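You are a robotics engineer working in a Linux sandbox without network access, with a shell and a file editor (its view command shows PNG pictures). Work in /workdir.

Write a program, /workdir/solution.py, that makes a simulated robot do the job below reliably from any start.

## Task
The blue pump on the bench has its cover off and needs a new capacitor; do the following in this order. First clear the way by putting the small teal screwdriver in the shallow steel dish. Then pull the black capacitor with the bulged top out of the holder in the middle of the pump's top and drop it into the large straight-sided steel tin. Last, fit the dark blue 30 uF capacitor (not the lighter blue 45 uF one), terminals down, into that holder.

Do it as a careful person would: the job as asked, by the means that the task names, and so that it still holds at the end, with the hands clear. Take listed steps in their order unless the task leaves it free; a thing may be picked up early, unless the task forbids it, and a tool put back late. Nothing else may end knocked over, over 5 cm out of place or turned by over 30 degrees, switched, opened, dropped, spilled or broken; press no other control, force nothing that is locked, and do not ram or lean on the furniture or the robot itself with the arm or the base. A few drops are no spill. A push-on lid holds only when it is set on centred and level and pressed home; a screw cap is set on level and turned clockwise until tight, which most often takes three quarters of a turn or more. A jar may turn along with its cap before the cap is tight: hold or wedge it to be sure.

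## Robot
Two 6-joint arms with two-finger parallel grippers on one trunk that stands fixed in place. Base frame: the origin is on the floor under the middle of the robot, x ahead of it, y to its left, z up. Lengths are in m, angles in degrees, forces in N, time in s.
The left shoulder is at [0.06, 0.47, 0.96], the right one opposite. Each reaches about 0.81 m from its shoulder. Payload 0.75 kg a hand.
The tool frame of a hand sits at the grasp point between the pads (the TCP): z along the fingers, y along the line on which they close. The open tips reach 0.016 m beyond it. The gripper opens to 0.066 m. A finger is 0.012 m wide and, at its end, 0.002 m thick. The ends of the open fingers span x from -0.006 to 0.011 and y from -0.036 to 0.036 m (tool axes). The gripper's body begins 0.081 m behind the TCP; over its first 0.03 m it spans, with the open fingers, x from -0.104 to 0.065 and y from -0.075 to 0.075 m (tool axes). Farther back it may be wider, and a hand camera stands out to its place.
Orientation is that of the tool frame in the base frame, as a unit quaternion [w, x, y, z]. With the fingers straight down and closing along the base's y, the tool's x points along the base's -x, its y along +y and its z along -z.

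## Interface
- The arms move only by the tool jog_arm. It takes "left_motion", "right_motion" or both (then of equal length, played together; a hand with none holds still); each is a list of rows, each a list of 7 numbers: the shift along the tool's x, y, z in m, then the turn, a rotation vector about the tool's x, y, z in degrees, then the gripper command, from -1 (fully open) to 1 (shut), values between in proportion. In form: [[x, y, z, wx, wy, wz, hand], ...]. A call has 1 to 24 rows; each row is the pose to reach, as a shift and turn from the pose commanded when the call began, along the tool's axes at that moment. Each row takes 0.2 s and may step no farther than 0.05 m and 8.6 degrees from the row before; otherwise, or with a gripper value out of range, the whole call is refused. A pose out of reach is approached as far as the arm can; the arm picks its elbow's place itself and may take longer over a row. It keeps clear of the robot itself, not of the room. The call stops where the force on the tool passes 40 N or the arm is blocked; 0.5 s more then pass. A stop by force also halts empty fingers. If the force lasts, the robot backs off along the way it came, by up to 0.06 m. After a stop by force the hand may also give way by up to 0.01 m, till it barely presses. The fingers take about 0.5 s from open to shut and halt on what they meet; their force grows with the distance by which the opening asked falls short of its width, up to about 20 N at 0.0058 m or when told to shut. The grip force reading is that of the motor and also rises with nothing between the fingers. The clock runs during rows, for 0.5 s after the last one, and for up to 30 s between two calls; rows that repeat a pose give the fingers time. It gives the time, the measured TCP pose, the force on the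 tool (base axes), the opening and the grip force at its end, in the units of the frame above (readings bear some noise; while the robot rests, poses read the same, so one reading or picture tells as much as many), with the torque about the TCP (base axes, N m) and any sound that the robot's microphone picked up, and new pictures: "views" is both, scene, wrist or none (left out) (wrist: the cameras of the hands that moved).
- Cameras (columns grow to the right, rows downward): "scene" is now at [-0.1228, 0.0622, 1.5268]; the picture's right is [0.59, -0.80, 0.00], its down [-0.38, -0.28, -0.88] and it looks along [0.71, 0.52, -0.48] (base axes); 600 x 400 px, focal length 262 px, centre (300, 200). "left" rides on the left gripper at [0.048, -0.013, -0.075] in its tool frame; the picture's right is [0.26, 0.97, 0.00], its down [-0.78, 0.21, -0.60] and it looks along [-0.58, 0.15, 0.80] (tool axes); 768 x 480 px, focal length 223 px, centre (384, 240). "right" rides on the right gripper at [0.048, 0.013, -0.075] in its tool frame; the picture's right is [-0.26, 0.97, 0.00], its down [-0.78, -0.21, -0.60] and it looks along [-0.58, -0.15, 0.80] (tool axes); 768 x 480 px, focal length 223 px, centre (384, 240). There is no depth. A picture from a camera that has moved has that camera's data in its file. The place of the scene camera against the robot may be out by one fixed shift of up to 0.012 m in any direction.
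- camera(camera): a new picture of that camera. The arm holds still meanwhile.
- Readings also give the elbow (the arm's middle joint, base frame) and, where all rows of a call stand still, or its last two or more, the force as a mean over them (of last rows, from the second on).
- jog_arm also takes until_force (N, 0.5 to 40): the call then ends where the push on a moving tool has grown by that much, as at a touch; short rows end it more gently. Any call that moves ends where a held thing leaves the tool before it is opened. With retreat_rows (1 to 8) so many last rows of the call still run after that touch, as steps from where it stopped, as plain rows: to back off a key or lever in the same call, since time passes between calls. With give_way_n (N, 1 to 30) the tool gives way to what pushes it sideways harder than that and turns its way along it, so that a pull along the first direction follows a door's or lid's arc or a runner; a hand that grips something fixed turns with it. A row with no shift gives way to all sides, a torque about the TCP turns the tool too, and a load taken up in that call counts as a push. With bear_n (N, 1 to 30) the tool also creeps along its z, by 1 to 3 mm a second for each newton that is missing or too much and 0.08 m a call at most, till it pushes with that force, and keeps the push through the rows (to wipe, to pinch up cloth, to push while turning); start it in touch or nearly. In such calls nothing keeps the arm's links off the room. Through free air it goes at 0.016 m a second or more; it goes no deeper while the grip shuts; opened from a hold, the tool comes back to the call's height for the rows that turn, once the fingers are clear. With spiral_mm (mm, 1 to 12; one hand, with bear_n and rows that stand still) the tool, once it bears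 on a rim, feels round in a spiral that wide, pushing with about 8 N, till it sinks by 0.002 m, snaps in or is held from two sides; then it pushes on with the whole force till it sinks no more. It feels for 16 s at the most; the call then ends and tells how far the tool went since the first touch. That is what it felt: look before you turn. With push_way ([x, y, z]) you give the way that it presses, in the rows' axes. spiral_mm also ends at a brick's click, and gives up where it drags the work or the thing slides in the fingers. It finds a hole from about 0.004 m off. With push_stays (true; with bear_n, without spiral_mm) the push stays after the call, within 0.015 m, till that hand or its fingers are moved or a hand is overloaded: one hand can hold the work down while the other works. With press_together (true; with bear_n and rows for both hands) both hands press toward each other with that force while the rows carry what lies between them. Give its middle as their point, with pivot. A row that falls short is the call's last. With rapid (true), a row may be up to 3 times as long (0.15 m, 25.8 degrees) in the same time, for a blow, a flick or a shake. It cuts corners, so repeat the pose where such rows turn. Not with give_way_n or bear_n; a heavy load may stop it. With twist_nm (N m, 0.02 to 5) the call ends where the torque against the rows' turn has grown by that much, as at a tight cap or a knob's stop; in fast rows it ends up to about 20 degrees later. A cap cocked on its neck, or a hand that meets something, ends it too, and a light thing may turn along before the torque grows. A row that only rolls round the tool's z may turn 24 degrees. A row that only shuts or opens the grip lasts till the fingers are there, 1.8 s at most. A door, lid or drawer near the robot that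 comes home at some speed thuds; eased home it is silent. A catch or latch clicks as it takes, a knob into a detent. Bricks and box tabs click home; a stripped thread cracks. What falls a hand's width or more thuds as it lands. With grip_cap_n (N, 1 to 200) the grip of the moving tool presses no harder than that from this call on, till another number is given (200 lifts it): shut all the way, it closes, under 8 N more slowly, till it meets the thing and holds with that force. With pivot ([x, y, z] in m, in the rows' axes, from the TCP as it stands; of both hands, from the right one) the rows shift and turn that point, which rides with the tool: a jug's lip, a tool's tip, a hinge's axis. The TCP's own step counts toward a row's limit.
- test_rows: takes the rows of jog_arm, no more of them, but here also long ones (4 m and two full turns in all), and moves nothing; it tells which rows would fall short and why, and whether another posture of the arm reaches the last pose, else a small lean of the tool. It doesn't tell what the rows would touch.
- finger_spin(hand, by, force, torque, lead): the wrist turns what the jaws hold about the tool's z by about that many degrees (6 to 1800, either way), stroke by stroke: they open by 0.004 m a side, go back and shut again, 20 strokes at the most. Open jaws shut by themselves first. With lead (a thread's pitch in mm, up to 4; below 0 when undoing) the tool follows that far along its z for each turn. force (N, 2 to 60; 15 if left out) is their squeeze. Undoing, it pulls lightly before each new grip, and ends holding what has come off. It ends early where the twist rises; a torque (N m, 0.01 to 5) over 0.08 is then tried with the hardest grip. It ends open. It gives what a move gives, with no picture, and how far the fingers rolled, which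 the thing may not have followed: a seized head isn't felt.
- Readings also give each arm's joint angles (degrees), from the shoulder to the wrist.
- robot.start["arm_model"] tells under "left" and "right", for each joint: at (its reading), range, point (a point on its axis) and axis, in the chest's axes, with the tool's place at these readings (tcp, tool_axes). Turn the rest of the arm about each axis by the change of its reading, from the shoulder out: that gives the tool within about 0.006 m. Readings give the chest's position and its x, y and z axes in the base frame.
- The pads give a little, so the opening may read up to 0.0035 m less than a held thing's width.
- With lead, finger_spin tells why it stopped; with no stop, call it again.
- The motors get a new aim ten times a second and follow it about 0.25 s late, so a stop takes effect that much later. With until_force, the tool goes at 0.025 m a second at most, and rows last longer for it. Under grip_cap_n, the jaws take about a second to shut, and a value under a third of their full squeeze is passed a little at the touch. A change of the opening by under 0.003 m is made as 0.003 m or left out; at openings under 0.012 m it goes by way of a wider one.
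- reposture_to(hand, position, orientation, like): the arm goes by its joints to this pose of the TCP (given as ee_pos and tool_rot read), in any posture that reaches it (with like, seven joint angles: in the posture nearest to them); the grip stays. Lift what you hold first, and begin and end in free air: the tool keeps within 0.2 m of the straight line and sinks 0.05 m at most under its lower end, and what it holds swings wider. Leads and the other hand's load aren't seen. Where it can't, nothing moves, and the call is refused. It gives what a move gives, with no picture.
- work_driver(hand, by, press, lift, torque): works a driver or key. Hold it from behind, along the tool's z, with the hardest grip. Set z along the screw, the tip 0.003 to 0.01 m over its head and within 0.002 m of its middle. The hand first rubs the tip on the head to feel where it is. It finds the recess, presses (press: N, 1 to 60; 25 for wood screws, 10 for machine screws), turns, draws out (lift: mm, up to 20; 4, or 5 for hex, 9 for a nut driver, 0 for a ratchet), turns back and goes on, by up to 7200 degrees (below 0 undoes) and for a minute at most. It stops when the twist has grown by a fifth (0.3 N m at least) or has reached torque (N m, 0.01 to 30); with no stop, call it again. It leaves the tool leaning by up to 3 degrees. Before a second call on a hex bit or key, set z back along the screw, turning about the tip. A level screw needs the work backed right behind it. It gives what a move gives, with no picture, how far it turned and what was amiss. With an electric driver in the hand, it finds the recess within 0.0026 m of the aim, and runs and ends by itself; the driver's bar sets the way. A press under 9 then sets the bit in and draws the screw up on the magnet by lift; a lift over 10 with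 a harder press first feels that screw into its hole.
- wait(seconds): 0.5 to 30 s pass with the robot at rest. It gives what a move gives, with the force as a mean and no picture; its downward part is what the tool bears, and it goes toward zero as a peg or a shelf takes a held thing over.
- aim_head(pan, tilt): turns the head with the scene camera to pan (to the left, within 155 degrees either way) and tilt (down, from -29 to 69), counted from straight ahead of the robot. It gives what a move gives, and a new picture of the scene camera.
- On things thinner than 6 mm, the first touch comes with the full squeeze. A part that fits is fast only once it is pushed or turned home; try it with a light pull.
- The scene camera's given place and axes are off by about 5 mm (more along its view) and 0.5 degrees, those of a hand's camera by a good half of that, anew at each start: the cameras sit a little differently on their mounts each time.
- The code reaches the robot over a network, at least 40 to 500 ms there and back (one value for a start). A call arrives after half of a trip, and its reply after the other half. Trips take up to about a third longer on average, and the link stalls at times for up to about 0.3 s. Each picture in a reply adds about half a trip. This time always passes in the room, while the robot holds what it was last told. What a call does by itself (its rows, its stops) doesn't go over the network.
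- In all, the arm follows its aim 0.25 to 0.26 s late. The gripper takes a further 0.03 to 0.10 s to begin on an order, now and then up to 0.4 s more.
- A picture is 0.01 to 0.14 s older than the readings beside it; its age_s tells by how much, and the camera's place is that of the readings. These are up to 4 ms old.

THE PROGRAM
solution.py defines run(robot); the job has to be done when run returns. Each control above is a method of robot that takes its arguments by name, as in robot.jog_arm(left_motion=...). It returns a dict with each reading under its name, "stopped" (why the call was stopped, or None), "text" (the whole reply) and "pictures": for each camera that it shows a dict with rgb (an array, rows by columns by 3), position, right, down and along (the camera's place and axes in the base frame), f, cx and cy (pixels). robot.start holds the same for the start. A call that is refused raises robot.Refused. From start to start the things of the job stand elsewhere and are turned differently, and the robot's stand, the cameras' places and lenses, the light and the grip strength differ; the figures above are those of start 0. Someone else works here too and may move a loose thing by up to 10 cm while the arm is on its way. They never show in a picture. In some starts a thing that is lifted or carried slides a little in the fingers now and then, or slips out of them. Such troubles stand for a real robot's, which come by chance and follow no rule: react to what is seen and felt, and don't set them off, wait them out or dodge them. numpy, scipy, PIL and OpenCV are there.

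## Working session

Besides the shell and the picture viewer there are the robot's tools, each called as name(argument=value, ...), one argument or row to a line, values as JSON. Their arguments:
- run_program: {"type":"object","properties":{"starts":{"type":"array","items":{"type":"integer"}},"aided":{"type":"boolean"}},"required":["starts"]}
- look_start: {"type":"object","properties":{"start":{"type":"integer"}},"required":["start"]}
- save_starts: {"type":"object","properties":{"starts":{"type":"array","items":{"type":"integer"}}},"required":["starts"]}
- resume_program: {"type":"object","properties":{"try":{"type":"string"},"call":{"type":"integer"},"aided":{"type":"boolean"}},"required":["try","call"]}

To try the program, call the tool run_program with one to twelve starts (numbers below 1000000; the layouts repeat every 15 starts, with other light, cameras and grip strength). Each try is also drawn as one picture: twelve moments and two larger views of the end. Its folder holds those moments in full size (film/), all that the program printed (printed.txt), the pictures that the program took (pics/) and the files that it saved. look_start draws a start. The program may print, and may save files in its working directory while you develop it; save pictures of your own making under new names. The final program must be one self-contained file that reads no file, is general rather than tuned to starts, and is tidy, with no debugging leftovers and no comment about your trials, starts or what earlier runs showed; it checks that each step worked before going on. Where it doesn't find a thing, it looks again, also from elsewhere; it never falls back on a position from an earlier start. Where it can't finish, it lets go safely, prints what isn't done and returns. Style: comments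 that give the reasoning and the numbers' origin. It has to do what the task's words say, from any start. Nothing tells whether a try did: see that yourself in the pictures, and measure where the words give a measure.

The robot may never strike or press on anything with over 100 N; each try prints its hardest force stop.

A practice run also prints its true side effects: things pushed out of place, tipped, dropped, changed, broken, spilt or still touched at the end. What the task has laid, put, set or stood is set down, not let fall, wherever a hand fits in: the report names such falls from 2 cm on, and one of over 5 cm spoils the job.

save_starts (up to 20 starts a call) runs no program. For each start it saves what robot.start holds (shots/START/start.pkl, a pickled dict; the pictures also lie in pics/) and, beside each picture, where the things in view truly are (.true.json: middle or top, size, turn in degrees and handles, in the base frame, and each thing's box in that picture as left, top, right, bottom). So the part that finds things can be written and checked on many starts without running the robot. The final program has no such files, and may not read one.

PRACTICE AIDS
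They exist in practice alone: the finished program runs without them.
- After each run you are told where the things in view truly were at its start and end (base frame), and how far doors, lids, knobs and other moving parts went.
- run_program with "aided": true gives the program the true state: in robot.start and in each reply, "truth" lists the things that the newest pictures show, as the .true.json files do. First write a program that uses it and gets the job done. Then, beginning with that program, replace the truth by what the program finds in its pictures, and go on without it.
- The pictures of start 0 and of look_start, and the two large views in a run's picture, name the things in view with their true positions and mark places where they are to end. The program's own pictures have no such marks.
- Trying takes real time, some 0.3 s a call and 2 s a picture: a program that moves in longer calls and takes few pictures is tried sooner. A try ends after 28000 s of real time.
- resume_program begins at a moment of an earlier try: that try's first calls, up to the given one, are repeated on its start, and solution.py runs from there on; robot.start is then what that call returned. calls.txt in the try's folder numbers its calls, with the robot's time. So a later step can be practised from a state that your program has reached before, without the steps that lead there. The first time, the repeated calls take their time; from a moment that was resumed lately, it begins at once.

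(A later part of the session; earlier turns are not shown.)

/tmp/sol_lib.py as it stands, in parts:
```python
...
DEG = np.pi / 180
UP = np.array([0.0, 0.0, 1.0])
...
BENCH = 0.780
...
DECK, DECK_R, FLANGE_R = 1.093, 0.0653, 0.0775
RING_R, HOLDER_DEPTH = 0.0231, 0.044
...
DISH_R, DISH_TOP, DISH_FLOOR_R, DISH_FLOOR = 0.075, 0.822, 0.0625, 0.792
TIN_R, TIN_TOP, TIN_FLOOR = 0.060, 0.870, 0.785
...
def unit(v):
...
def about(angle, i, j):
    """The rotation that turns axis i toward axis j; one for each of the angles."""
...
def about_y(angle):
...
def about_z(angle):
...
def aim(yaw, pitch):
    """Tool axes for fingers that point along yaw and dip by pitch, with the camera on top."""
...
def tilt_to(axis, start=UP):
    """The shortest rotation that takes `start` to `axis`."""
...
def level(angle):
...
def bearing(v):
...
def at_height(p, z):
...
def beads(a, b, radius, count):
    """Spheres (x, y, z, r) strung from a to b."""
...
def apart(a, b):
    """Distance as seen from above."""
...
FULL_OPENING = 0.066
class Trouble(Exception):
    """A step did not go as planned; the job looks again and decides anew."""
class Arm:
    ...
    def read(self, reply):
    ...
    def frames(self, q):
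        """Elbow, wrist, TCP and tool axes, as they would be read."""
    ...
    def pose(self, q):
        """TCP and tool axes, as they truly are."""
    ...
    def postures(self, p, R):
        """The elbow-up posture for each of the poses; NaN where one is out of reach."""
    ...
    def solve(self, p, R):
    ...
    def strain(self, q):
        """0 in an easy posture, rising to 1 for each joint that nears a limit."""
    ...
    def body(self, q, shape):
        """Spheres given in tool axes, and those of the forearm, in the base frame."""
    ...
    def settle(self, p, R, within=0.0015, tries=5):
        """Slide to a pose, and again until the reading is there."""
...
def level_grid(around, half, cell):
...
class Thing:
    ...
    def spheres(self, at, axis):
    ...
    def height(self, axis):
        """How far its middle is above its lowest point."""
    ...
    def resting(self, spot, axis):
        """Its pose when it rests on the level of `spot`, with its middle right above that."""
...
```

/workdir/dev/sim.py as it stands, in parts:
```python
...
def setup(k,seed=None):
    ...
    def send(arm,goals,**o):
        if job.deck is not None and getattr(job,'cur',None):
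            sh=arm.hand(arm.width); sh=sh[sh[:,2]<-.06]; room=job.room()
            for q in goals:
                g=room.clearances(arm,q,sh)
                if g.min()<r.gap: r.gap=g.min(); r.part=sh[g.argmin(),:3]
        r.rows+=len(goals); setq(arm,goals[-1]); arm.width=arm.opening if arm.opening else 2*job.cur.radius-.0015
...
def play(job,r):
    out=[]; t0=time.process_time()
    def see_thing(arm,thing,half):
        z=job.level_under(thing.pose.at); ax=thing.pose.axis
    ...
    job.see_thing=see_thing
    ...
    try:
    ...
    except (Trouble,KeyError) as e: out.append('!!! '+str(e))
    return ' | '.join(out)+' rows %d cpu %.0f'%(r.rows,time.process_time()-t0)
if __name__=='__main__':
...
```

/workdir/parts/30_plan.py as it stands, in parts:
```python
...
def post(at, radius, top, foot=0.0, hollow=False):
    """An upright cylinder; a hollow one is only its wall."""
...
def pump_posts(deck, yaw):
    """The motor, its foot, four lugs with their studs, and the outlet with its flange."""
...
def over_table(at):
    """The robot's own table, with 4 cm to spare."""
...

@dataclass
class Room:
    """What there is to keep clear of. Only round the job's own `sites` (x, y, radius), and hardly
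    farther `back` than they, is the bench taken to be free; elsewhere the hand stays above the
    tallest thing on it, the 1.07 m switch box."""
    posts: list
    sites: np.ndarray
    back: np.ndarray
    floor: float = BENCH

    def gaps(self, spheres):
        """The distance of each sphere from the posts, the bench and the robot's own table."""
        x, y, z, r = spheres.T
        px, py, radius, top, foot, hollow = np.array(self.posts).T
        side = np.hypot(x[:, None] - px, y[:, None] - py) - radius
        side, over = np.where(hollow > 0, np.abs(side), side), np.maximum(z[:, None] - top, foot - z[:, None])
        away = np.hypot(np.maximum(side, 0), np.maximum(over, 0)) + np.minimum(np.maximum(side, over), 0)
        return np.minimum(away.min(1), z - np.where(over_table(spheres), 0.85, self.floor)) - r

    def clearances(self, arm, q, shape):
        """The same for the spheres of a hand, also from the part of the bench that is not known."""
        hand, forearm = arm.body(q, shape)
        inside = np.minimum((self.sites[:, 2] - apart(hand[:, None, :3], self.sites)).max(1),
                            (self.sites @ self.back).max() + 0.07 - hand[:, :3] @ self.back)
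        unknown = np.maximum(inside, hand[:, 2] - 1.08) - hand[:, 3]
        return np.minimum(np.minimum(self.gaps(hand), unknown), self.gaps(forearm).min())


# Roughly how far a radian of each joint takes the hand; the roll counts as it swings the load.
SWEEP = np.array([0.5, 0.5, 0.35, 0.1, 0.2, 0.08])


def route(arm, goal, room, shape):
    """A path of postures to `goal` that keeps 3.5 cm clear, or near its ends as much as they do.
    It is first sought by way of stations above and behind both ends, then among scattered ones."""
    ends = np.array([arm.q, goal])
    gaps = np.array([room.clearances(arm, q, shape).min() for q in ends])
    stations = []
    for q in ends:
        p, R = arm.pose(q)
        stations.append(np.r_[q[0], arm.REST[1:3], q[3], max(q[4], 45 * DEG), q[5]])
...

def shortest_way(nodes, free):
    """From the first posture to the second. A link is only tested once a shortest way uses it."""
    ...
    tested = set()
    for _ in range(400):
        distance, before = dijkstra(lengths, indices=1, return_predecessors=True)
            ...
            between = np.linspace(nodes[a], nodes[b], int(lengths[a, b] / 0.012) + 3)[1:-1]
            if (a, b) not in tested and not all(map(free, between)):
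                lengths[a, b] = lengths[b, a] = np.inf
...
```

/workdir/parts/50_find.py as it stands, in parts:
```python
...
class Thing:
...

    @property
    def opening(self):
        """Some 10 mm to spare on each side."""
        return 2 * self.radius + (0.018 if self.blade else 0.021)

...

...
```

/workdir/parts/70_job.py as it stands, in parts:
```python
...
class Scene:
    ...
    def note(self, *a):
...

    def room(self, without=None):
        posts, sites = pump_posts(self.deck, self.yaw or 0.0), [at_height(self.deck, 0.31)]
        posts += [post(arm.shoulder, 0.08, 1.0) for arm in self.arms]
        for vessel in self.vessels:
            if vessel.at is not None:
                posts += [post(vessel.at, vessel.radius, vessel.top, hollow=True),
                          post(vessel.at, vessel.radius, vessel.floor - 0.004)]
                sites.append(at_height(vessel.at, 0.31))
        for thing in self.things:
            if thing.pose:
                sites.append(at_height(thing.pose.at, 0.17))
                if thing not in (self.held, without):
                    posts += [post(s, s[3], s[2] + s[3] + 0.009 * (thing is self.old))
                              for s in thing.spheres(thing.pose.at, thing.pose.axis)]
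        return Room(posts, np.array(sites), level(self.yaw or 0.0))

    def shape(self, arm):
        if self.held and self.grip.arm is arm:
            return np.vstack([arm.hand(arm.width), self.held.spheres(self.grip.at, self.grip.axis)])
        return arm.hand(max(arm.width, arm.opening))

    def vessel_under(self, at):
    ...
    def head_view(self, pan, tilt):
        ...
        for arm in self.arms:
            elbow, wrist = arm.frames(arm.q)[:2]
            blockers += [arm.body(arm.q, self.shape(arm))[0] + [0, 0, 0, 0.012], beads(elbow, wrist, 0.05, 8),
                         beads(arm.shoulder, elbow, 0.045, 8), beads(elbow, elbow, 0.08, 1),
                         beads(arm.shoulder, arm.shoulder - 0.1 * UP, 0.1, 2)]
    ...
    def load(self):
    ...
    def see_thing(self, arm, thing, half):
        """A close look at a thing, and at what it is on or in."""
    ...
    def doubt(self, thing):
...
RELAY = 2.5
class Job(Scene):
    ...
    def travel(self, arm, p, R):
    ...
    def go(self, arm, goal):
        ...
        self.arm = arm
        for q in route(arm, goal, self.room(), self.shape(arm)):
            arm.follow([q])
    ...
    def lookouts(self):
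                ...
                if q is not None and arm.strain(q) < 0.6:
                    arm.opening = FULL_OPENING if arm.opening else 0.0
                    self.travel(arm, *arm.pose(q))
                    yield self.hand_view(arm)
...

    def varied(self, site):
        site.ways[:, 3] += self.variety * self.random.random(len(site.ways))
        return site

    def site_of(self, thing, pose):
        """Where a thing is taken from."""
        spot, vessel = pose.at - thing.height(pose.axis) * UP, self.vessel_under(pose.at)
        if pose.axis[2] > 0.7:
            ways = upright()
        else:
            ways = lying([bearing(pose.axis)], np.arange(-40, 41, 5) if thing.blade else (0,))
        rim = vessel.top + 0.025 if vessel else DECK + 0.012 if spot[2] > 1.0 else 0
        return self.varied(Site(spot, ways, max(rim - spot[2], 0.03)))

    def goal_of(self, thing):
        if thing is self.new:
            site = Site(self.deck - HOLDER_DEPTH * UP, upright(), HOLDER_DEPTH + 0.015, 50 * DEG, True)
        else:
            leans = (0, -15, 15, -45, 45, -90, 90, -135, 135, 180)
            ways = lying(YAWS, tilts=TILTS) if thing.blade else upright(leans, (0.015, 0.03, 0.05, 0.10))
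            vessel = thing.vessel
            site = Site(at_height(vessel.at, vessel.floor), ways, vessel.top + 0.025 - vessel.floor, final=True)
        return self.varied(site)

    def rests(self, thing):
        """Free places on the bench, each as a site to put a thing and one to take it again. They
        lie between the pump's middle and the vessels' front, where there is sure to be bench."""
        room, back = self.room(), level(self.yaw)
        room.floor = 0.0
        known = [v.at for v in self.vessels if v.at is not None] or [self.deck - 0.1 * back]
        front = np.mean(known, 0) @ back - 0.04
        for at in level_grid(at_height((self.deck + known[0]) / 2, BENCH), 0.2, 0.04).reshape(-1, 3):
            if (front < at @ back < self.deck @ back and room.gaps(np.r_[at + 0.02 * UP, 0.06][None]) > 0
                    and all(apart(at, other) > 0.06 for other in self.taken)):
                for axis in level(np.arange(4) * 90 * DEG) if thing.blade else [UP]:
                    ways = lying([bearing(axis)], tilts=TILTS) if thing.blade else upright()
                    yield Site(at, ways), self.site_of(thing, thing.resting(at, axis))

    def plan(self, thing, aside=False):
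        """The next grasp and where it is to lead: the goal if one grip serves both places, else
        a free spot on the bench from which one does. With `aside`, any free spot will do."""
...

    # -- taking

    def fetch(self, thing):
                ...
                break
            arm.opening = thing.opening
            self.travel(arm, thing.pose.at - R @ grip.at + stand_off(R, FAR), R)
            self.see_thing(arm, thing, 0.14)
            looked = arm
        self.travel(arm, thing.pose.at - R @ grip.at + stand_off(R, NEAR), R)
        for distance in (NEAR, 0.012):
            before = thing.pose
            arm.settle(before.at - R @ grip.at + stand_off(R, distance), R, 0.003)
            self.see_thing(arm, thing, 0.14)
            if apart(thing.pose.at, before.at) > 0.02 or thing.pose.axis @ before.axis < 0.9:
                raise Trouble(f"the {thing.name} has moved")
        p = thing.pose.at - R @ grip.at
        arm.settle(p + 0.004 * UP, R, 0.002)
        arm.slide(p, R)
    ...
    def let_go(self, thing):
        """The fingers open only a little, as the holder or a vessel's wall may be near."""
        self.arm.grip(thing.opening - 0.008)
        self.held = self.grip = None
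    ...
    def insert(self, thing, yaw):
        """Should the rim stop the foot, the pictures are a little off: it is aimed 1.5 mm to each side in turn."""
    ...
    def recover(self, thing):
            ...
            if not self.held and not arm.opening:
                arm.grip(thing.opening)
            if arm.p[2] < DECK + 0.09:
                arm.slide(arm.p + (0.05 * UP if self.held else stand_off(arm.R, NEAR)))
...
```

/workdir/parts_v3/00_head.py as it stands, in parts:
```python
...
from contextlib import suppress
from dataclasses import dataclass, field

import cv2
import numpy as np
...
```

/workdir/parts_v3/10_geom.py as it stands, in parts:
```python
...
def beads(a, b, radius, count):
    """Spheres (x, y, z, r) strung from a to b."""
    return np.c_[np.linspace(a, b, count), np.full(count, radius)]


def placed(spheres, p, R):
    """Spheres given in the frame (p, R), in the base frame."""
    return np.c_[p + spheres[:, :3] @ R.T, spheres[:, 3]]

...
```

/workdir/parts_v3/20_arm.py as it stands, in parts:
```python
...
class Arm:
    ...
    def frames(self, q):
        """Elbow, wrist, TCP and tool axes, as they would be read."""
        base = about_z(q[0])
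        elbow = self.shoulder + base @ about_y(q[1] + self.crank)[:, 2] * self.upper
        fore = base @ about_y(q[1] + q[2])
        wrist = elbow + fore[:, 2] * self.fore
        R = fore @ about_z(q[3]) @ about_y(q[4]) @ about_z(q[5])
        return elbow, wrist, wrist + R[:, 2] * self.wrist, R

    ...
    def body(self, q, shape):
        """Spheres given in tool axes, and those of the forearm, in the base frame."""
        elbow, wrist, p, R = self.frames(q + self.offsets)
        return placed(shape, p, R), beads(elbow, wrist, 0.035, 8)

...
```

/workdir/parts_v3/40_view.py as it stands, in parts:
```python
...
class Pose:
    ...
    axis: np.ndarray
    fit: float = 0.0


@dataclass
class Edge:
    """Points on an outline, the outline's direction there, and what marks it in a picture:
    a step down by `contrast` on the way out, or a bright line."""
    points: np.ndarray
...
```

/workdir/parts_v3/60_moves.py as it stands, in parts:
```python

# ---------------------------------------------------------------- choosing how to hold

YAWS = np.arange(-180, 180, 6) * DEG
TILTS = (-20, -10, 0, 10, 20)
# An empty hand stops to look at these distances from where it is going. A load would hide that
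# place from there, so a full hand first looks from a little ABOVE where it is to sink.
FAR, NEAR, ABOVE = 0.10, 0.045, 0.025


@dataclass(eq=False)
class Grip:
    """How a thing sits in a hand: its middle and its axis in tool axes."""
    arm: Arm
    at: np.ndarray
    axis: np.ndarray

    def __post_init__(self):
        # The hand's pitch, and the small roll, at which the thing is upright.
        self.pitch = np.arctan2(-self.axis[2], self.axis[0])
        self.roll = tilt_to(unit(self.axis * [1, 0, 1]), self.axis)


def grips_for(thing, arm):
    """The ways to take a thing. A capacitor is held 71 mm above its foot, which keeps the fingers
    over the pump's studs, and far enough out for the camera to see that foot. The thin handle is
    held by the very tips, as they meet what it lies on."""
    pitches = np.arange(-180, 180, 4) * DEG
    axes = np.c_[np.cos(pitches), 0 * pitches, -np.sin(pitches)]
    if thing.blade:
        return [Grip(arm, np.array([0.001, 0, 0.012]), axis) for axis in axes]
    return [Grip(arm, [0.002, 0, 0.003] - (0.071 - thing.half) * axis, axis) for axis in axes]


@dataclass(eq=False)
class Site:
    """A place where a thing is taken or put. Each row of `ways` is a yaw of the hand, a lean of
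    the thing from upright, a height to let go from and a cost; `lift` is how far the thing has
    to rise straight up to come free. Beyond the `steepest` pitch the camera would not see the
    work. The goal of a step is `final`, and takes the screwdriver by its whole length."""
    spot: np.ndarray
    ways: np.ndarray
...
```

View /workdir/pics/m.png

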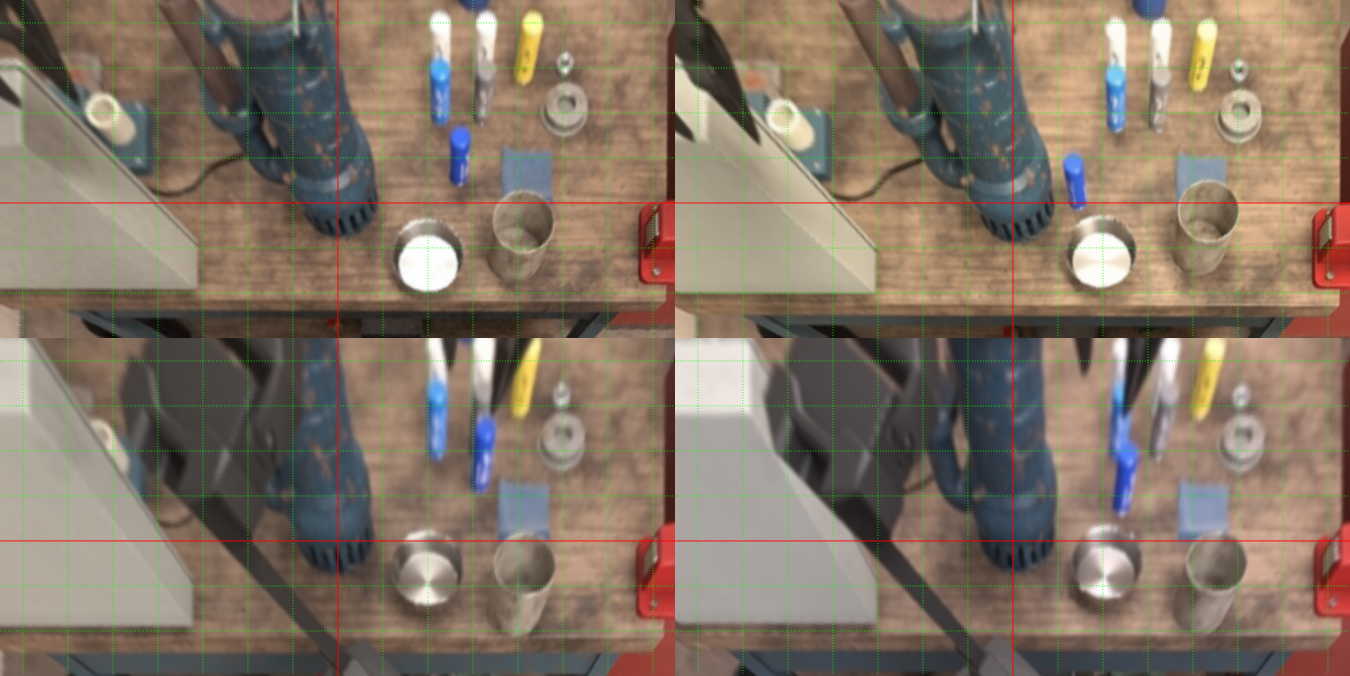

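```bash
cd /workdir && python3 - <<'E'
from dev.ed import sub
# --- batched kinematics
sub('10','''    """Spheres (x, y, z, r) strung from a to b."""
    return np.c_[np.linspace(a, b, count), np.full(count, radius)]


def placed(spheres, p, R):
    """Spheres given in the frame (p, R), in the base frame."""
    return np.c_[p + spheres[:, :3] @ R.T, spheres[:, 3]]''','''    """Spheres (x, y, z, r) strung from a to b."""
    return np.insert(np.linspace(a, b, count, axis=-2), 3, radius, -1)


def placed(spheres, p, R):
    """Spheres given in the frame (p, R), in the base frame."""
    return np.insert(p[..., None, :] + spheres[:, :3] @ R.swapaxes(-1, -2), 3, spheres[:, 3], -1)''')
sub('20','''        base = about_z(q[0])
        elbow = self.shoulder + base @ about_y(q[1] + self.crank)[:, 2] * self.upper
        fore = base @ about_y(q[1] + q[2])
        wrist = elbow + fore[:, 2] * self.fore
        R = fore @ about_z(q[3]) @ about_y(q[4]) @ about_z(q[5])
        return elbow, wrist, wrist + R[:, 2] * self.wrist, R''','''        q = np.moveaxis(q, -1, 0)
        base = about_z(q[0])
        elbow = self.shoulder + (base @ about_y(q[1] + self.crank))[..., 2] * self.upper
        fore = base @ about_y(q[1] + q[2])
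        wrist = elbow + fore[..., 2] * self.fore
        R = fore @ about_z(q[3]) @ about_y(q[4]) @ about_z(q[5])
        return elbow, wrist, wrist + R[..., 2] * self.wrist, R''')
sub('20','''        """Spheres given in tool axes, and those of the forearm, in the base frame."""
        elbow, wrist, p, R = self.frames(q + self.offsets)
        return placed(shape, p, R), beads(elbow, wrist, 0.035, 8)''','''        """Spheres given in tool axes, followed by those of the forearm, in the base frame."""
        elbow, wrist, p, R = self.frames(q + self.offsets)
        return np.concatenate([placed(shape, p, R), beads(elbow, wrist, 0.035, 8)], -2)''')
s=open('parts/30_plan.py').read()
a=s.index('@dataclass\nclass Room'); b=s.index('def shortest_way')
s=s[:a]+'''@dataclass
class Room:
    """What there is to keep clear of. Along the bench, `side` points left and `back` away from the
    robot. Only the stretch from `right` to `left`, and no farther back than `depth`, is taken to be
    free; elsewhere the arm stays above the tallest thing there, the 1.07 m switch box.
    The vessels stand at `front`, and the bench ends some 0.08 m before that."""
    posts: np.ndarray
    back: np.ndarray
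    side: np.ndarray
    right: float
    left: float
    front: float
    depth: float

    def within(self, at):
        """How far points lie inside the free stretch, along the bench."""
        return np.minimum(at @ self.side - self.right, self.left - at @ self.side)

    def from_posts(self, at):
        px, py, radius, top, foot, hollow = self.posts.T
        x, y, z = np.moveaxis(at[..., None], -2, 0)
        side = np.sqrt((x - px) ** 2 + (y - py) ** 2) - radius
        side, over = np.where(hollow > 0, np.abs(side), side), np.maximum(z - top, foot - z)
        outside = np.sqrt(np.maximum(side, 0) ** 2 + np.maximum(over, 0) ** 2)
        return (outside + np.minimum(np.maximum(side, over), 0)).min(-1)

    def clearances(self, spheres):
        """The distance of each sphere from the posts, the bench, what is not known on it, and the
        robot's own table."""
        at, z = spheres[..., :3], spheres[..., 2]
        beside = np.maximum(self.within(at), self.front - 0.08 - at @ self.back)
        unknown = np.maximum(np.minimum(beside, self.depth - at @ self.back), z - 1.08)
        return np.min([self.from_posts(at), unknown, z - np.where(over_table(at), 0.85, BENCH)], 0) - spheres[..., 3]


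# Roughly how far a radian of each joint takes the hand; the roll counts as it swings the load.
SWEEP = np.array([0.5, 0.5, 0.35, 0.1, 0.2, 0.08])


def route(arm, goal, room, shape, loaded):
    """A path of postures to `goal` that keeps 3.5 cm clear, or near its ends as much as they do.
    A load stays over the bench, so that it is not lost should it fall. The path is first sought
    by way of stations above and behind both ends, then among scattered ones."""
    def gap(q):
        return room.clearances(arm.body(q, shape)).min(-1)

    ends = np.array([arm.q, goal])
    front = min(room.front, *arm.pose(ends)[0] @ room.back) if loaded else -np.inf
    stations = []
    for q in ends:
        p, R = arm.pose(q)
        stations.append(np.r_[q[0], arm.REST[1:3], q[3], max(q[4], 45 * DEG), q[5]])
        for up in np.array([0, 0.03, 0.06, 0.12, 0.22, 0.32])[:, None] * UP:
            stations += [arm.solve(p + up + way, R) for way in (0, -0.06 * R[:, 2], -0.13 * level(q[0]),
                                                                0.06 * room.back, -0.06 * room.side)]
    stations = np.array([q for q in stations if q is not None])
    random, end_gaps = np.random.default_rng(0), gap(ends)
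    for growth, slack in ((0.15, 0.01), (0.15, 0.01), (0.1, 0.02), (0.1, 0.04), (0.05, 0.08), (0.0, 1)):
        def free(q):
            # The margin grows with the distance from a tight end, as does the arm's straying.
            away = np.linalg.norm((q[:, None] - ends) * SWEEP, axis=-1)
            wanted = np.minimum((end_gaps + growth * away).min(1), 0.038) - 0.004
            return (gap(q) > wanted) & (arm.pose(q)[0] @ room.back > front - slack)

        way = shortest_way(np.vstack([ends, stations[free(stations)]]), free)
        if way is not None:
            return way
        scatter = random.normal(size=(40, 6)) * np.array([10, 15, 15, 10, 15, 15]) * DEG
        stations = np.vstack([stations, np.clip(random.choice(stations, 40) + scatter, *arm.limits.T)])
    raise Trouble("there is no free way for the arm")


'''+s[b:]
s=s.replace("not all(map(free, between))","not free(between).all()").replace("for _ in range(400):","for _ in range(800):")
open('parts/30_plan.py','w').write(s)

open('parts/60_moves.py','w').write('''

# ---------------------------------------------------------------- choosing how to hold

YAWS = np.arange(-180, 180, 6) * DEG
TILTS = (-20, -10, 0, 10, 20)
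# An empty hand stops to look at these distances from where it is going. A load would hide that
# place from there, so a full hand first looks from a little ABOVE where it is to sink.
FAR, NEAR, ABOVE = 0.10, 0.045, 0.025


@dataclass(eq=False)
class Grip:
    """How a thing sits in a hand: its middle and its axis in tool axes. For a `tight` grip the
    fingers come in with only 4 mm to spare on each side."""
    arm: Arm
    at: np.ndarray
    axis: np.ndarray
    tight: bool = False

    def __post_init__(self):
        # The hand's pitch, and the small roll, at which the thing is upright.
        self.pitch = np.arctan2(-self.axis[2], self.axis[0])
        self.roll = tilt_to(unit(self.axis * [1, 0, 1]), self.axis)


def grips_for(thing, arm):
    """The ways to take a thing. A capacitor is held 71 mm from its foot, which keeps the fingers
    over the pump's studs, and far enough out for the camera to see that foot; one that has fallen
    over may be held at its other end too. The thin handle is held by the very tips, as they meet
    what it lies on."""
    pitches = np.arange(-180, 180, 4) * DEG
    holds = [0.0] if thing.blade else [0.071 - thing.half] + [-0.02] * (thing.pose.axis[2] < 0.7)
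    return [Grip(arm, [0.002, 0, 0.012 if thing.blade else 0.009 if tight else 0.003] - hold * axis, axis, tight)
            for axis in np.c_[np.cos(pitches), 0 * pitches, -np.sin(pitches)] for hold in holds for tight in (False, True)]


@dataclass(eq=False)
class Site:
    """A place where a thing is taken or put. Each row of `ways` is a yaw of the hand, a lean of
    the thing from upright, a bank of the hand to its side, a height to let go from and a cost;
    `lift` is how far the thing has to rise straight up to come free. Beyond the `steepest` pitch
    the camera would not see the work. The goal of a step is `final`, and takes the screwdriver
    by its whole length."""
    spot: np.ndarray
    ways: np.ndarray
    lift: float = 0.03
    steepest: float = 122 * DEG
    final: bool = False

    def tcp(self, thing, grip, R):
        axis = R @ grip.axis
        at = self.spot + thing.height(axis)[..., None] * UP
        return at - R @ grip.at - self.final * thing.blade / 2 * axis * [1, 1, 0]


def upright(leans=(0,), drops=(0.0,)):
    return np.array([(yaw, lean * DEG, 0, drop, abs(np.sin(lean * DEG)) + 20 * drop)
                     for yaw in YAWS for lean in leans for drop in drops])


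def lying(headings, twists=(0,), tilts=(0,), banks=(0,)):
    """The fingers may close `twists` off square and `banks` off level, and the thing be `tilts` off level."""
    return np.array([(heading + (twist + 90 - 90 * way) * DEG, (90 * way + tilt) * DEG, bank * DEG, 0,
                      (twist / 30) ** 2 + (tilt / 20) ** 2 + (bank / 30) ** 2)
                     for heading in headings for way in (1, -1) for twist in twists for tilt in tilts for bank in banks])


def stand_off(R, distance):
    """From a hand's goal to where it waits: back along the fingers, and somewhat higher."""
    return distance * (0.35 * UP - R[..., 2])


class Move:
    """The cheapest way for a hand with a grip to be at a site: far from the joints' limits, at a
    good pitch, and if `near` is given, close to that posture. The hand does not lean far beyond
    the site, where the bench is not known to be free. Testing for room takes long, so `cost` is
    only a lower bound until `fit` has been called."""

    def __init__(self, thing, grip, site, near=None):
        arm = grip.arm
        self.grip, self.site, self.cost, self.R, self.drop = grip, site, np.inf, None, 0.0
        yaw, lean = site.ways.T[:2]
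        pitch = (grip.pitch + lean) % (2 * np.pi)
        fingers = level(yaw) * np.cos(pitch)[:, None]
        beyond = np.maximum(-fingers @ level(bearing(site.spot - arm.shoulder)), 0)
        possible = (pitch > 14 * DEG) & (pitch < site.steepest) & (beyond < 0.55)
        possible &= apart(site.spot - arm.wrist * fingers, arm.shoulder) < 0.64
        if not possible.any():
            return
        (yaw, _, bank, drop, cost), pitch = site.ways[possible].T, pitch[possible]
        R = about_z(yaw) @ about(bank, 1, 2) @ aim(0.0, pitch) @ grip.roll
        p = site.tcp(thing, grip, R)
        low, high = p + drop[:, None] * UP, p + site.lift * UP
        q = arm.postures(np.array([low, high, low + stand_off(R, NEAR), high + ABOVE * UP, low + stand_off(R, FAR)]), R)
        cost = cost + 6 * beyond[possible] + np.minimum(3 * (pitch - thing.pitch) ** 2, 1.2) + 0.6 * grip.tight
        cost += arm.strain(q).max(0) + 0.1 * q[0, :, 3] ** 2
        if near is not None:
            cost += 0.4 * np.linalg.norm((q[0] - near) * SWEEP, axis=1)
        cost[~(np.abs(q - q[0]).max((0, 2)) < 80 * DEG)] = np.inf
        self.cost = cost.min()
        self.options = [(cost[k], q[:, k], R[k], drop[k]) for k in np.argsort(cost)[:60] if np.isfinite(cost[k])]

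    def fit(self, room, shape):
        """Add the cost of coming close to anything. The hand is known best near its tips, where it
        is measured against the work."""
        if np.isinf(self.cost) or self.R is not None:
            return
        arm, self.cost = self.grip.arm, np.inf
        wanted = np.r_[np.minimum(0.012 + 0.2 * np.linalg.norm(shape[:, :3], axis=1), 0.04), np.full(8, 0.04)]
        wanted = wanted + np.array([[0, 0, 0.005, 0.01, 0.01]]).T
        lowest = room.clearances(arm.body(np.array([option[1][0] for option in self.options]), shape)).min(1)
        for (cost, q, R, drop), gap in zip(self.options, lowest):
            if cost < self.cost and gap > 0.002:
                gaps = room.clearances(arm.body(q, shape))
                cost += 3 * np.maximum(1 - gaps / wanted, 0).max() ** 2
                if gaps.min() > 0.002 and cost < self.cost:
                    self.cost, self.R, self.drop = cost, R, drop
''')

s=open('parts/70_job.py').read()
a=s.index('    def room(self'); b=s.index('    def shape(self')
s=s[:a]+'''    def room(self, without=None):
        """The bench is taken to be free for 0.27 m beside the pump and the vessels, and for
        0.07 m behind the job's things."""
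        posts = pump_posts(self.deck, self.yaw or 0.0) + [post(arm.shoulder, 0.08, 1.0) for arm in self.arms]
        back, side = level(self.yaw or 0.0), level((self.yaw or 0.0) + np.pi / 2)
        large = [self.deck]
        for vessel in self.vessels:
            if vessel.at is not None:
                posts += [post(vessel.at, vessel.radius, vessel.top, hollow=True),
                          post(vessel.at, vessel.radius, vessel.floor - 0.004)]
                large.append(vessel.at)
        for thing in self.things:
            if thing.pose and thing not in (self.held, without):
                posts += [post(s, s[3], s[2] + s[3] + 0.009 * (thing is self.old) * thing.pose.axis[2])
                          for s in thing.spheres(thing.pose.at, thing.pose.axis)]
        small = [thing.pose.at for thing in self.things if thing.pose]
        return Room(np.array(posts), back, side, min(large @ side) - 0.27, max(large @ side) + 0.27,
                    min(*large @ back, self.deck @ back - 0.1), max((large + small) @ back) + 0.07)

'''+s[b:]
a=s.index('    def varied(self'); b=s.index('    # -- taking')
s=s[:a]+'''    def varied(self, site):
        site.ways[:, -1] += self.variety * self.random.random(len(site.ways))
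        return site

    def site_of(self, thing, pose):
        """Where a thing is taken from. Closing fingers turn a lying thing square."""
        spot, vessel = pose.at - thing.height(pose.axis) * UP, self.vessel_under(pose.at)
        if pose.axis[2] > 0.7:
            ways = upright()
        elif thing.blade:
            ways = lying([bearing(pose.axis)], np.arange(-40, 41, 5), banks=(0, -15, 15))
        else:
            ways = lying([bearing(pose.axis)], (0, -10, 10, -20, 20), (0, -10, 10), (0, -15, 15, -30, 30))
        rim = vessel.top + 0.025 if vessel else DECK + 0.012 if spot[2] > 1.0 else 0
        return self.varied(Site(spot, ways, max(rim - spot[2], 0.03)))

    def goal_of(self, thing):
        if thing is self.new:
            site = Site(self.deck - HOLDER_DEPTH * UP, upright(), HOLDER_DEPTH + 0.015, 50 * DEG, True)
        else:
            leans = (0, -15, 15, -45, 45, -90, 90, -135, 135, 180)
            ways = lying(YAWS, tilts=TILTS) if thing.blade else upright(leans, (0.015, 0.03, 0.05, 0.10))
            vessel = thing.vessel
            site = Site(at_height(vessel.at, vessel.floor), ways, vessel.top + 0.025 - vessel.floor, 110 * DEG, True)
        return self.varied(site)

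    def rests(self, thing):
        """Free places on the bench, each as a site to put a thing and one to take it again. They
        lie between the pump's middle and the vessels' middles, where there is sure to be bench."""
        room = self.room()
        axes = list(level(np.arange(4) * 90 * DEG)) * (thing.pose.axis[2] < 0.7) + [UP] * (not thing.blade)
        for at in level_grid(at_height(self.deck - 0.1 * room.side, BENCH), 0.24, 0.04).reshape(-1, 3):
            if (room.front - 0.01 < at @ room.back < self.deck @ room.back and room.within(at) > 0.08
                    and room.from_posts(at + 0.02 * UP) > 0.06 and all(apart(at, other) > 0.06 for other in self.taken)):
                for axis in axes:
                    ways = upright() if axis is UP else lying([bearing(axis)], tilts=TILTS if thing.blade else (0,))
                    yield Site(at, ways), self.site_of(thing, thing.resting(at, axis))

    def plan(self, thing, aside=False):
        """The next grasp and where it is to lead: the goal if one grip serves both places, else
        a free spot on the bench from which one does. With `aside`, any free spot will do."""
        free, full = self.room(without=thing), self.room()
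        source, goal = None if self.held else self.site_of(thing, thing.pose), None if aside else self.goal_of(thing)

        @cache
        def move(grip, site):
            return Move(thing, grip, site, grip.arm.q if self.held or site is source else None)

        @cache
        def hand(arm, tight):
            # The very tips are left out: they are meant to touch.
            shape = arm.hand(thing.opening(tight))
            return shape[shape[:, 2] < (0 if thing.blade else 0.008)]

        def leg(grips, start, end, best):
            """The cheapest pair of moves with one of the grips, if it costs less than `best`."""
            def cost(grip):
                return sum(move(grip, site).cost for site in (start, end) if site)

            chosen = None
            for grip in sorted(grips, key=cost):
                if start and cost(grip) < best:
                    move(grip, start).fit(full if start is source else free, hand(grip.arm, grip.tight))
                if cost(grip) < best:
                    blade = thing.spheres(grip.at, grip.axis)[5:] * [1, 1, 1, 0]
                    move(grip, end).fit(free, np.vstack([hand(grip.arm, False), blade]))
                if cost(grip) < best:
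                    best, chosen = cost(grip), (start and move(grip, start), move(grip, end))
            return best, chosen

        grips = [grip for arm in self.arms for grip in grips_for(thing, arm)]
        first = [self.grip] if self.held else [grip for grip in grips if np.isfinite(move(grip, source).cost)]
        cost, chosen = (np.inf, None) if aside else leg(first, source, goal, np.inf)
        if cost > RELAY:
            last = [] if aside else [grip for grip in grips if not grip.tight and np.isfinite(move(grip, goal).cost)]
            least = 0 if aside else min((move(grip, goal).cost for grip in last), default=np.inf)
            for rest, again in self.rests(thing):
                there, pair = leg(first, source, rest, cost - RELAY - least)
                if pair:
                    onward, second = (0, pair) if aside else leg(last, again, goal, cost - RELAY - there)
                    if second:
                        cost, chosen = there + RELAY + onward, pair
        if not chosen:
            if not self.held:
                self.doubt(thing)
            raise Trouble(f"no way is found to move the {thing.name}")
        take, put = chosen
        self.note("plan", cost, take and take.cost, put.cost, put.grip.arm.side, put.grip.pitch / DEG, "tight" * put.grip.tight, put.site.final, put.site.spot, put.drop, bearing(put.R[:, 2]) / DEG)
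        return take, put

'''+s[b:]
open('parts/70_job.py','w').write(s)
sub('00','from dataclasses import dataclass, field\n','from dataclasses import dataclass, field\nfrom functools import cache\n')
sub('50','''    @property
    def opening(self):
        """Some 10 mm to spare on each side."""
        return 2 * self.radius + (0.018 if self.blade else 0.021)''','''    def opening(self, tight=False):
        """Some 10 mm to spare on each side, or 4 mm where it is tight."""
        return 2 * self.radius + (0.008 if tight else 0.018 if self.blade else 0.021)''')
sub('70','arm.body(arm.q, self.shape(arm))[0] + [0, 0, 0, 0.012], beads(elbow, wrist, 0.05, 8),\n                         beads(arm.shoulder, elbow, 0.045, 8),','arm.body(arm.q, self.shape(arm)) + [0, 0, 0, 0.014], beads(arm.shoulder, elbow, 0.045, 8),\n                        ')
sub('70','elbow, wrist = arm.frames(arm.q)[:2]','elbow = arm.frames(arm.q)[0]')
sub('70','self.room(), self.shape(arm)):','self.room(), self.shape(arm), self.held and self.grip.arm is arm):')
sub('70','arm.opening = thing.opening\n','arm.opening = FULL_OPENING\n')
sub('70','''        self.travel(arm, thing.pose.at - R @ grip.at + stand_off(R, NEAR), R)
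        for distance in (NEAR, 0.012):
            before = thing.pose
            arm.settle(before.at - R @ grip.at + stand_off(R, distance), R, 0.003)
            self.see_thing(arm, thing, 0.14)
            if apart(thing.pose.at, before.at) > 0.02 or thing.pose.axis @ before.axis < 0.9:
                raise Trouble(f"the {thing.name} has moved")
        p = thing.pose.at - R @ grip.at
''','''        arm.opening = thing.opening()
        self.travel(arm, thing.pose.at - R @ grip.at + stand_off(R, NEAR), R)
        # Nearly shut fingers would hide the thing.
        for distance in (NEAR, 0.035 if grip.tight else 0.012):
            before = thing.pose
            arm.settle(before.at - R @ grip.at + stand_off(R, distance), R, 0.003)
            self.see_thing(arm, thing, 0.14)
            if apart(thing.pose.at, before.at) > 0.02 or thing.pose.axis @ before.axis < 0.9:
                raise Trouble(f"the {thing.name} has moved")
        p = thing.pose.at - R @ grip.at
        if grip.tight:
            arm.grip(thing.opening(tight=True))
            arm.settle(p + stand_off(R, 0.022), R)
''')
sub('70','self.arm.grip(thing.opening - 0.008)','self.arm.grip(thing.opening() - 0.008)')
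sub('70','arm.grip(thing.opening)\n','arm.grip(thing.opening())\n')
sub('dev/sim.py','''                g=room.clearances(arm,q,sh)
''','''                g=room.clearances(arm.body(q,sh))[:len(sh)]
                if job.held: r.out=min(getattr(r,'out',9),(arm.pose(q)[0]-job.deck)@room.back)
''')
sub('dev/sim.py',"' rows %d cpu %.0f'%(r.rows,","' out %.2f rows %d cpu %.0f'%(getattr(r,'out',9),r.rows,")
E
time python3 -m dev.sim
```

```text
Traceback (most recent call last):
  File "/workdir/dev/sim.py", line 58, in <module>
    print(k,play(*setup(k)),flush=True)
            ~~~~^^^^^^^^^^^
  File "/workdir/dev/sim.py", line 52, in play
    for t in job.things: job.cur=t; r.gap=1; job.deliver(t); out[-1]+=' g%d%s'%(r.gap*1e3,np.round(r.part*100).astype(int) if r.gap<.025 else '')
                                             ~~~~~~~~~~~^^^
  File "/tmp/sol_lib.py", line 1576, in deliver
    self.fetch(thing)
    ~~~~~~~~~~^^^^^^^
  File "/workdir/dev/sim.py", line 44, in fe
    fetch(thing); take,put=plans[-1]
    ~~~~~^^^^^^^
  File "/tmp/sol_lib.py", line 1416, in fetch
    take = self.plan(thing)[0]
           ~~~~~~~~~^^^^^^^
  File "/workdir/dev/sim.py", line 38, in pl
    o=plan(thing,*a)
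  File "/tmp/sol_lib.py", line 1390, in plan
    grips = [grip for arm in self.arms for grip in grips_for(thing, arm)]
                                                   ~~~~~~~~~^^^^^^^^^^^^
  File "/tmp/sol_lib.py", line 899, in grips_for
    holds = [0.0] if thing.blade else [0.071 - thing.half] + [-0.02] * (thing.pose.axis[2] < 0.7)
                                                             ~~~~~~~~^~~~~~~~~~~~~~~~~~~~~~~~~~~~
TypeError: can't multiply sequence by non-int of type 'numpy.bool'

real	0m1.622s
user	0m1.498s
sys	0m0.164s
```

```bash
cd /workdir && python3 - <<'E'
from dev.ed import sub
import re,glob
sub('40','''    fit: float = 0.0

''','''    fit: float = 0.0

    @property
    def lies(self):
        return bool(self.axis[2] < 0.7)

''')
for f in glob.glob('parts/[5-7]*.py'):
    s=open(f).read()
    s=s.replace('(thing.pose.axis[2] < 0.7)','thing.pose.lies').replace('pose.axis[2] > 0.7','not pose.lies')
    open(f,'w').write(s)
E
time python3 -m dev.sim
```

```text
0 scr l 60/49>102/59 1.7+0.3 d0 g35 | bul l 72/44>-84/44 0.7+0.8 d30 g38 | 30  l 102/35>72/35 0.8+0.2 d0 g26 out -0.13 rows 285 cpu 3
1 scr l 0/29>-47/49 3.3+1.2 d0 g24[ 0 -3 -7] | bul l -24/31>36/31 0.6+0.2 via [0.4  0.17] | bul r 42/40>-66/40 0.9+0.8 d30 g22[ 0 -4 -7] | 30  r -17/35>42/35 1.1+0.6 via [0.4  0.17] | 30  l 42/31>-59/31 0.7+0.4 d0 g19[ -8   0 -12] out -0.16 rows 540 cpu 9
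Trying again, as no way is found to move the 30 uF capacitor.
2 scr l 4/46>-24/56 1.5+0.4 d0 g31 | bul l -24/31>-54/31 0.7+1.4 d50 g22[ 0 -4 -7] | !!!  out -0.13 rows 169 cpu 1
3 scr l 0/29>-42/49 3.3+1.2 d0 g24[ 0 -3 -7] | bul l -24/35>36/35 0.7+0.1 via [0.36 0.13] | bul r 36/44>-59/44 0.7+0.8 d30 g27 | 30  r -12/44>36/44 1.0+0.4 via [0.36 0.13] | 30  l 36/35>-59/35 0.8+0.4 d0 g24[ -8   0 -12] out -0.16 rows 539 cpu 8
4 scr l 4/49>29/59 1.1+0.3 d0 g33 | bul l 24/35>-66/35 0.7+1.2 d30 g27 | 30  l 29/35>-59/35 1.4+0.3 d0 g19[ -8   0 -12] out -0.12 rows 366 cpu 4
5 scr l 60/49>108/59 1.7+0.3 d0 g35 | bul l 72/44>90/44 0.7+0.8 d30 g38 | 30  l 0/44>72/44 1.4+0.3 d0 g23[ -8   0 -12] out -0.15 rows 315 cpu 3
6 scr l 4/46>-18/56 1.4+0.4 d0 g31 | bul l -12/40>-48/40 0.6+0.9 d30 g30 | 30  l 12/31>-59/31 2.7+0.4 d0 g8[ -8   0 -12] out -0.15 rows 290 cpu 4
7 scr l 49/58>96/67 0.8+0.4 d0 g37 | bul l 96/44>-78/44 0.7+0.8 d30 g34 | 30  l 78/40>18/40 0.9+0.2 d0 g24[ -8   0 -12] out -0.13 rows 286 cpu 3
8 scr l 60/49>78/59 1.7+0.4 d0 g35 | bul l 72/44>-90/44 0.7+0.8 d30 g38 | 30  l 84/35>72/35 0.8+0.2 d0 g26 out -0.16 rows 281 cpu 2
9 scr l 4/58>-78/67 0.9+0.4 d0 g37 | bul l -6/44>-78/44 0.7+0.8 d30 g35 | 30  l -18/44>-59/44 1.0+0.3 d0 g23[ -8   0 -12] out -0.14 rows 235 cpu 2
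10 scr l 49/58>47/67 1.0+0.4 d0 g37 | bul l 59/44>59/44 0.7+0.8 d30 g35 | 30  l 36/44>24/44 1.1+0.3 d0 g22[ -8   0 -12] out -0.11 rows 307 cpu 2
11 scr l 49/58>90/67 0.8+0.4 d0 g37 | bul l 96/44>72/44 0.7+0.8 d30 g34 | 30  l 90/40>18/40 0.9+0.2 d0 g25 out -0.16 rows 277 cpu 2
12 scr l 4/46>-36/56 1.5+0.4 d0 g31 | bul l -24/31>-72/16 0.7+3.8 d100 g22[ 0 -4 -7] | 30  l -6/44>-54/44 1.2+0.4 d0 g22[ -2  -6 -10] out -0.12 rows 237 cpu 4
13 scr l 55/49>90/59 1.2+0.3 d0 g33 | bul l 66/44>-72/44 0.7+0.8 d30 g36 | 30  l 0/48>66/48 1.2+0.5 d0 g32 out -0.10 rows 263 cpu 3
14 scr r 14/33>-47/53 2.7+1.1 d0 g22[ 0 -3 -7] | bul r 36/15>-59/31 3.4+1.3 d30 g3[ -2   2 -10] | 30  r -42/40>36/40 0.9+0.3 via [0.45 0.12] | 30  l 36/24>-29/24 1.6+1.5 d0 g11[ 0 -3 -7] out -0.16 rows 441 cpu 7
real	0m57.382s
user	0m56.941s
sys	0m0.489s
```

```bash
cd /workdir && python3 - <<'E'
from dev.ed import sub
sub('30','''    front = min(room.front, *arm.pose(ends)[0] @ room.back) if loaded else -np.inf
''','''    end_gaps, end_depths = gap(ends), arm.pose(ends)[0] @ room.back
''')
sub('30','random, end_gaps = np.random.default_rng(0), gap(ends)','random = np.random.default_rng(0)')
sub('30','''            return (gap(q) > wanted) & (arm.pose(q)[0] @ room.back > front - slack)''','''            front = np.minimum((end_depths + growth * away).min(1), room.front + 0.05) - slack if loaded else -np.inf
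            return (gap(q) > wanted) & (arm.pose(q)[0] @ room.back > front)''')
E
cat > dev/t40.py <<'E'
from dev.sim import *
job,r=setup(2); job.old.pose=job.old.resting(at_height(job.tin.at,TIN_FLOOR),UP); job.driver.pose=job.driver.resting(at_height(job.dish.at,DISH_FLOOR),level(np.array(0.)))
t=job.new; print(job.deck,job.dish.at,job.tin.at,t.pose.at)
room=job.room(without=t); G=[g for a in job.arms for g in grips_for(t,a) if not g.tight]
def show(nm,site):
    o=[]
    for g in G:
        m=Move(t,g,site); b=m.cost; sh=g.arm.hand(t.opening()); m.fit(room,sh[sh[:,2]<.008])
        if np.isfinite(b): o.append('%s%d:%.1f/%.1f'%(g.arm.side[0],round(g.pitch/DEG),b,m.cost))
    print(nm,' '.join(o))
show('src',job.site_of(t,t.pose)); show('goal',job.goal_of(t))
for rest,again in job.rests(t): print(rest.spot[:2],end='')
E
python3 -m dev.t40
```

```text
[0.52 0.17 1.09] [ 0.39 -0.02  0.82] [ 0.39 -0.2   0.87] [ 0.57 -0.11  0.82]
src r16:0.3/inf r20:0.2/3.0 r24:0.2/1.7 r28:0.1/0.9 r32:0.2/1.0 r36:0.2/0.6 r40:0.3/0.7 r44:0.4/0.8 r48:0.5/0.6 r52:0.7/0.7 r56:0.8/0.9 r60:1.1/1.1 r64:1.2/1.2 r68:1.2/1.2 r72:1.3/1.4 r76:1.6/2.0 r104:1.5/3.8 r108:1.3/2.9 r112:1.2/2.4 r116:1.2/2.0 r120:1.2/1.7
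goal l16:0.3/2.6 l20:0.2/1.7 l24:0.1/1.0 l28:0.1/0.6 l32:0.1/0.4 l36:0.1/0.3 l40:0.2/0.2 l44:0.3/0.4 l48:0.6/0.6
[0.4  0.27][0.4  0.31]
```

```bash
cd /workdir && python3 - <<'E'
from dev.ed import sub
sub('30','''    The vessels stand at `front`, and the bench ends some 0.08 m before that."""''','''    The vessels reach forward to `front`, and the bench ends within 0.04 m of that."""''')
sub('30','self.front - 0.08 - at','self.front - 0.04 - at')
sub('30','room.front + 0.05)','room.front + 0.12)')
sub('70','''        large = [self.deck]
''','''        large, front = [self.deck], self.deck @ back - 0.17
''')
sub('70','''                large.append(vessel.at)
''','''                large.append(vessel.at)
                front = min(front, vessel.at @ back - vessel.radius)
''')
sub('70','min(*large @ back, self.deck @ back - 0.1), max','front, max')
sub('70','room.front - 0.01 < at','room.front + 0.04 < at')
sub('70','BENCH), 0.24, 0.04)','BENCH), 0.24, 0.03)')
sub('70',"lie between the pump's middle and the vessels' middles,","lie between the pump's middle and the vessels' front,")
E
time python3 -m dev.sim 1 2 3 6 12 14 | cut -c1-330
```

```text
1 scr l 0/29>-47/49 3.3+1.2 d0 g24[ 0 -3 -7] | bul l -24/35>42/35 0.7+0.1 via [0.37 0.15] | bul r 36/44>-66/44 0.7+0.8 d30 g27 | 30  r -18/40>36/40 0.9+0.3 via [0.37 0.15] | 30  l 42/31>-59/31 0.7+0.4 d0 g22[ 0 -3 -7] out -0.15 rows 503 cpu 12
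2 scr l 4/46>-24/56 1.5+0.4 d0 g31 | bul l -24/31>-54/31 0.7+1.4 d50 g22[ 0 -4 -7] | 30  r 66/35>36/35 0.9+0.3 via [0.37 0.13] | 30  l 42/35>-59/35 0.7+0.3 d0 g22[ -2  -6 -10] out -0.16 rows 474 cpu 7
3 scr l 0/29>-42/49 3.3+1.2 d0 g24[ 0 -3 -7] | bul l -24/35>42/35 0.7+0.1 via [0.37 0.15] | bul r 36/44>-59/44 0.7+0.8 d30 g27 | 30  r -12/44>42/44 1.0+0.4 via [0.37 0.15] | 30  l 42/31>-59/31 0.7+0.4 d0 g22[ 0 -3 -7] out -0.15 rows 499 cpu 15
6 scr l 4/46>-18/56 1.4+0.4 d0 g31 | bul l -12/40>-48/40 0.6+0.9 d30 g30 | 30  l 12/31>-59/31 2.7+0.4 d0 g8[ -8   0 -12] out -0.15 rows 287 cpu 4
12 scr l 4/46>-36/56 1.5+0.4 d0 g31 | bul l -18/40>42/40 0.6+0.1 via [0.37 0.13] | bul r 90/44>-54/44 0.7+0.8 d30 g30 | 30  l -6/44>-54/44 1.2+0.4 d0 g22[ -2  -6 -10] out -0.15 rows 423 cpu 8
14 scr r 14/33>-47/53 2.7+1.1 d0 g22[ 0 -3 -7] | bul r 36/15>-59/31 3.4+1.3 d30 g3[ -2   2 -10] | 30  r -42/40>36/40 0.9+0.3 via [0.42 0.13] | 30  l 36/24>-29/24 1.6+1.5 d0 g11[ 0 -3 -7] out -0.16 rows 451 cpu 9
real	0m56.831s
user	0m56.334s
sys	0m0.513s
```

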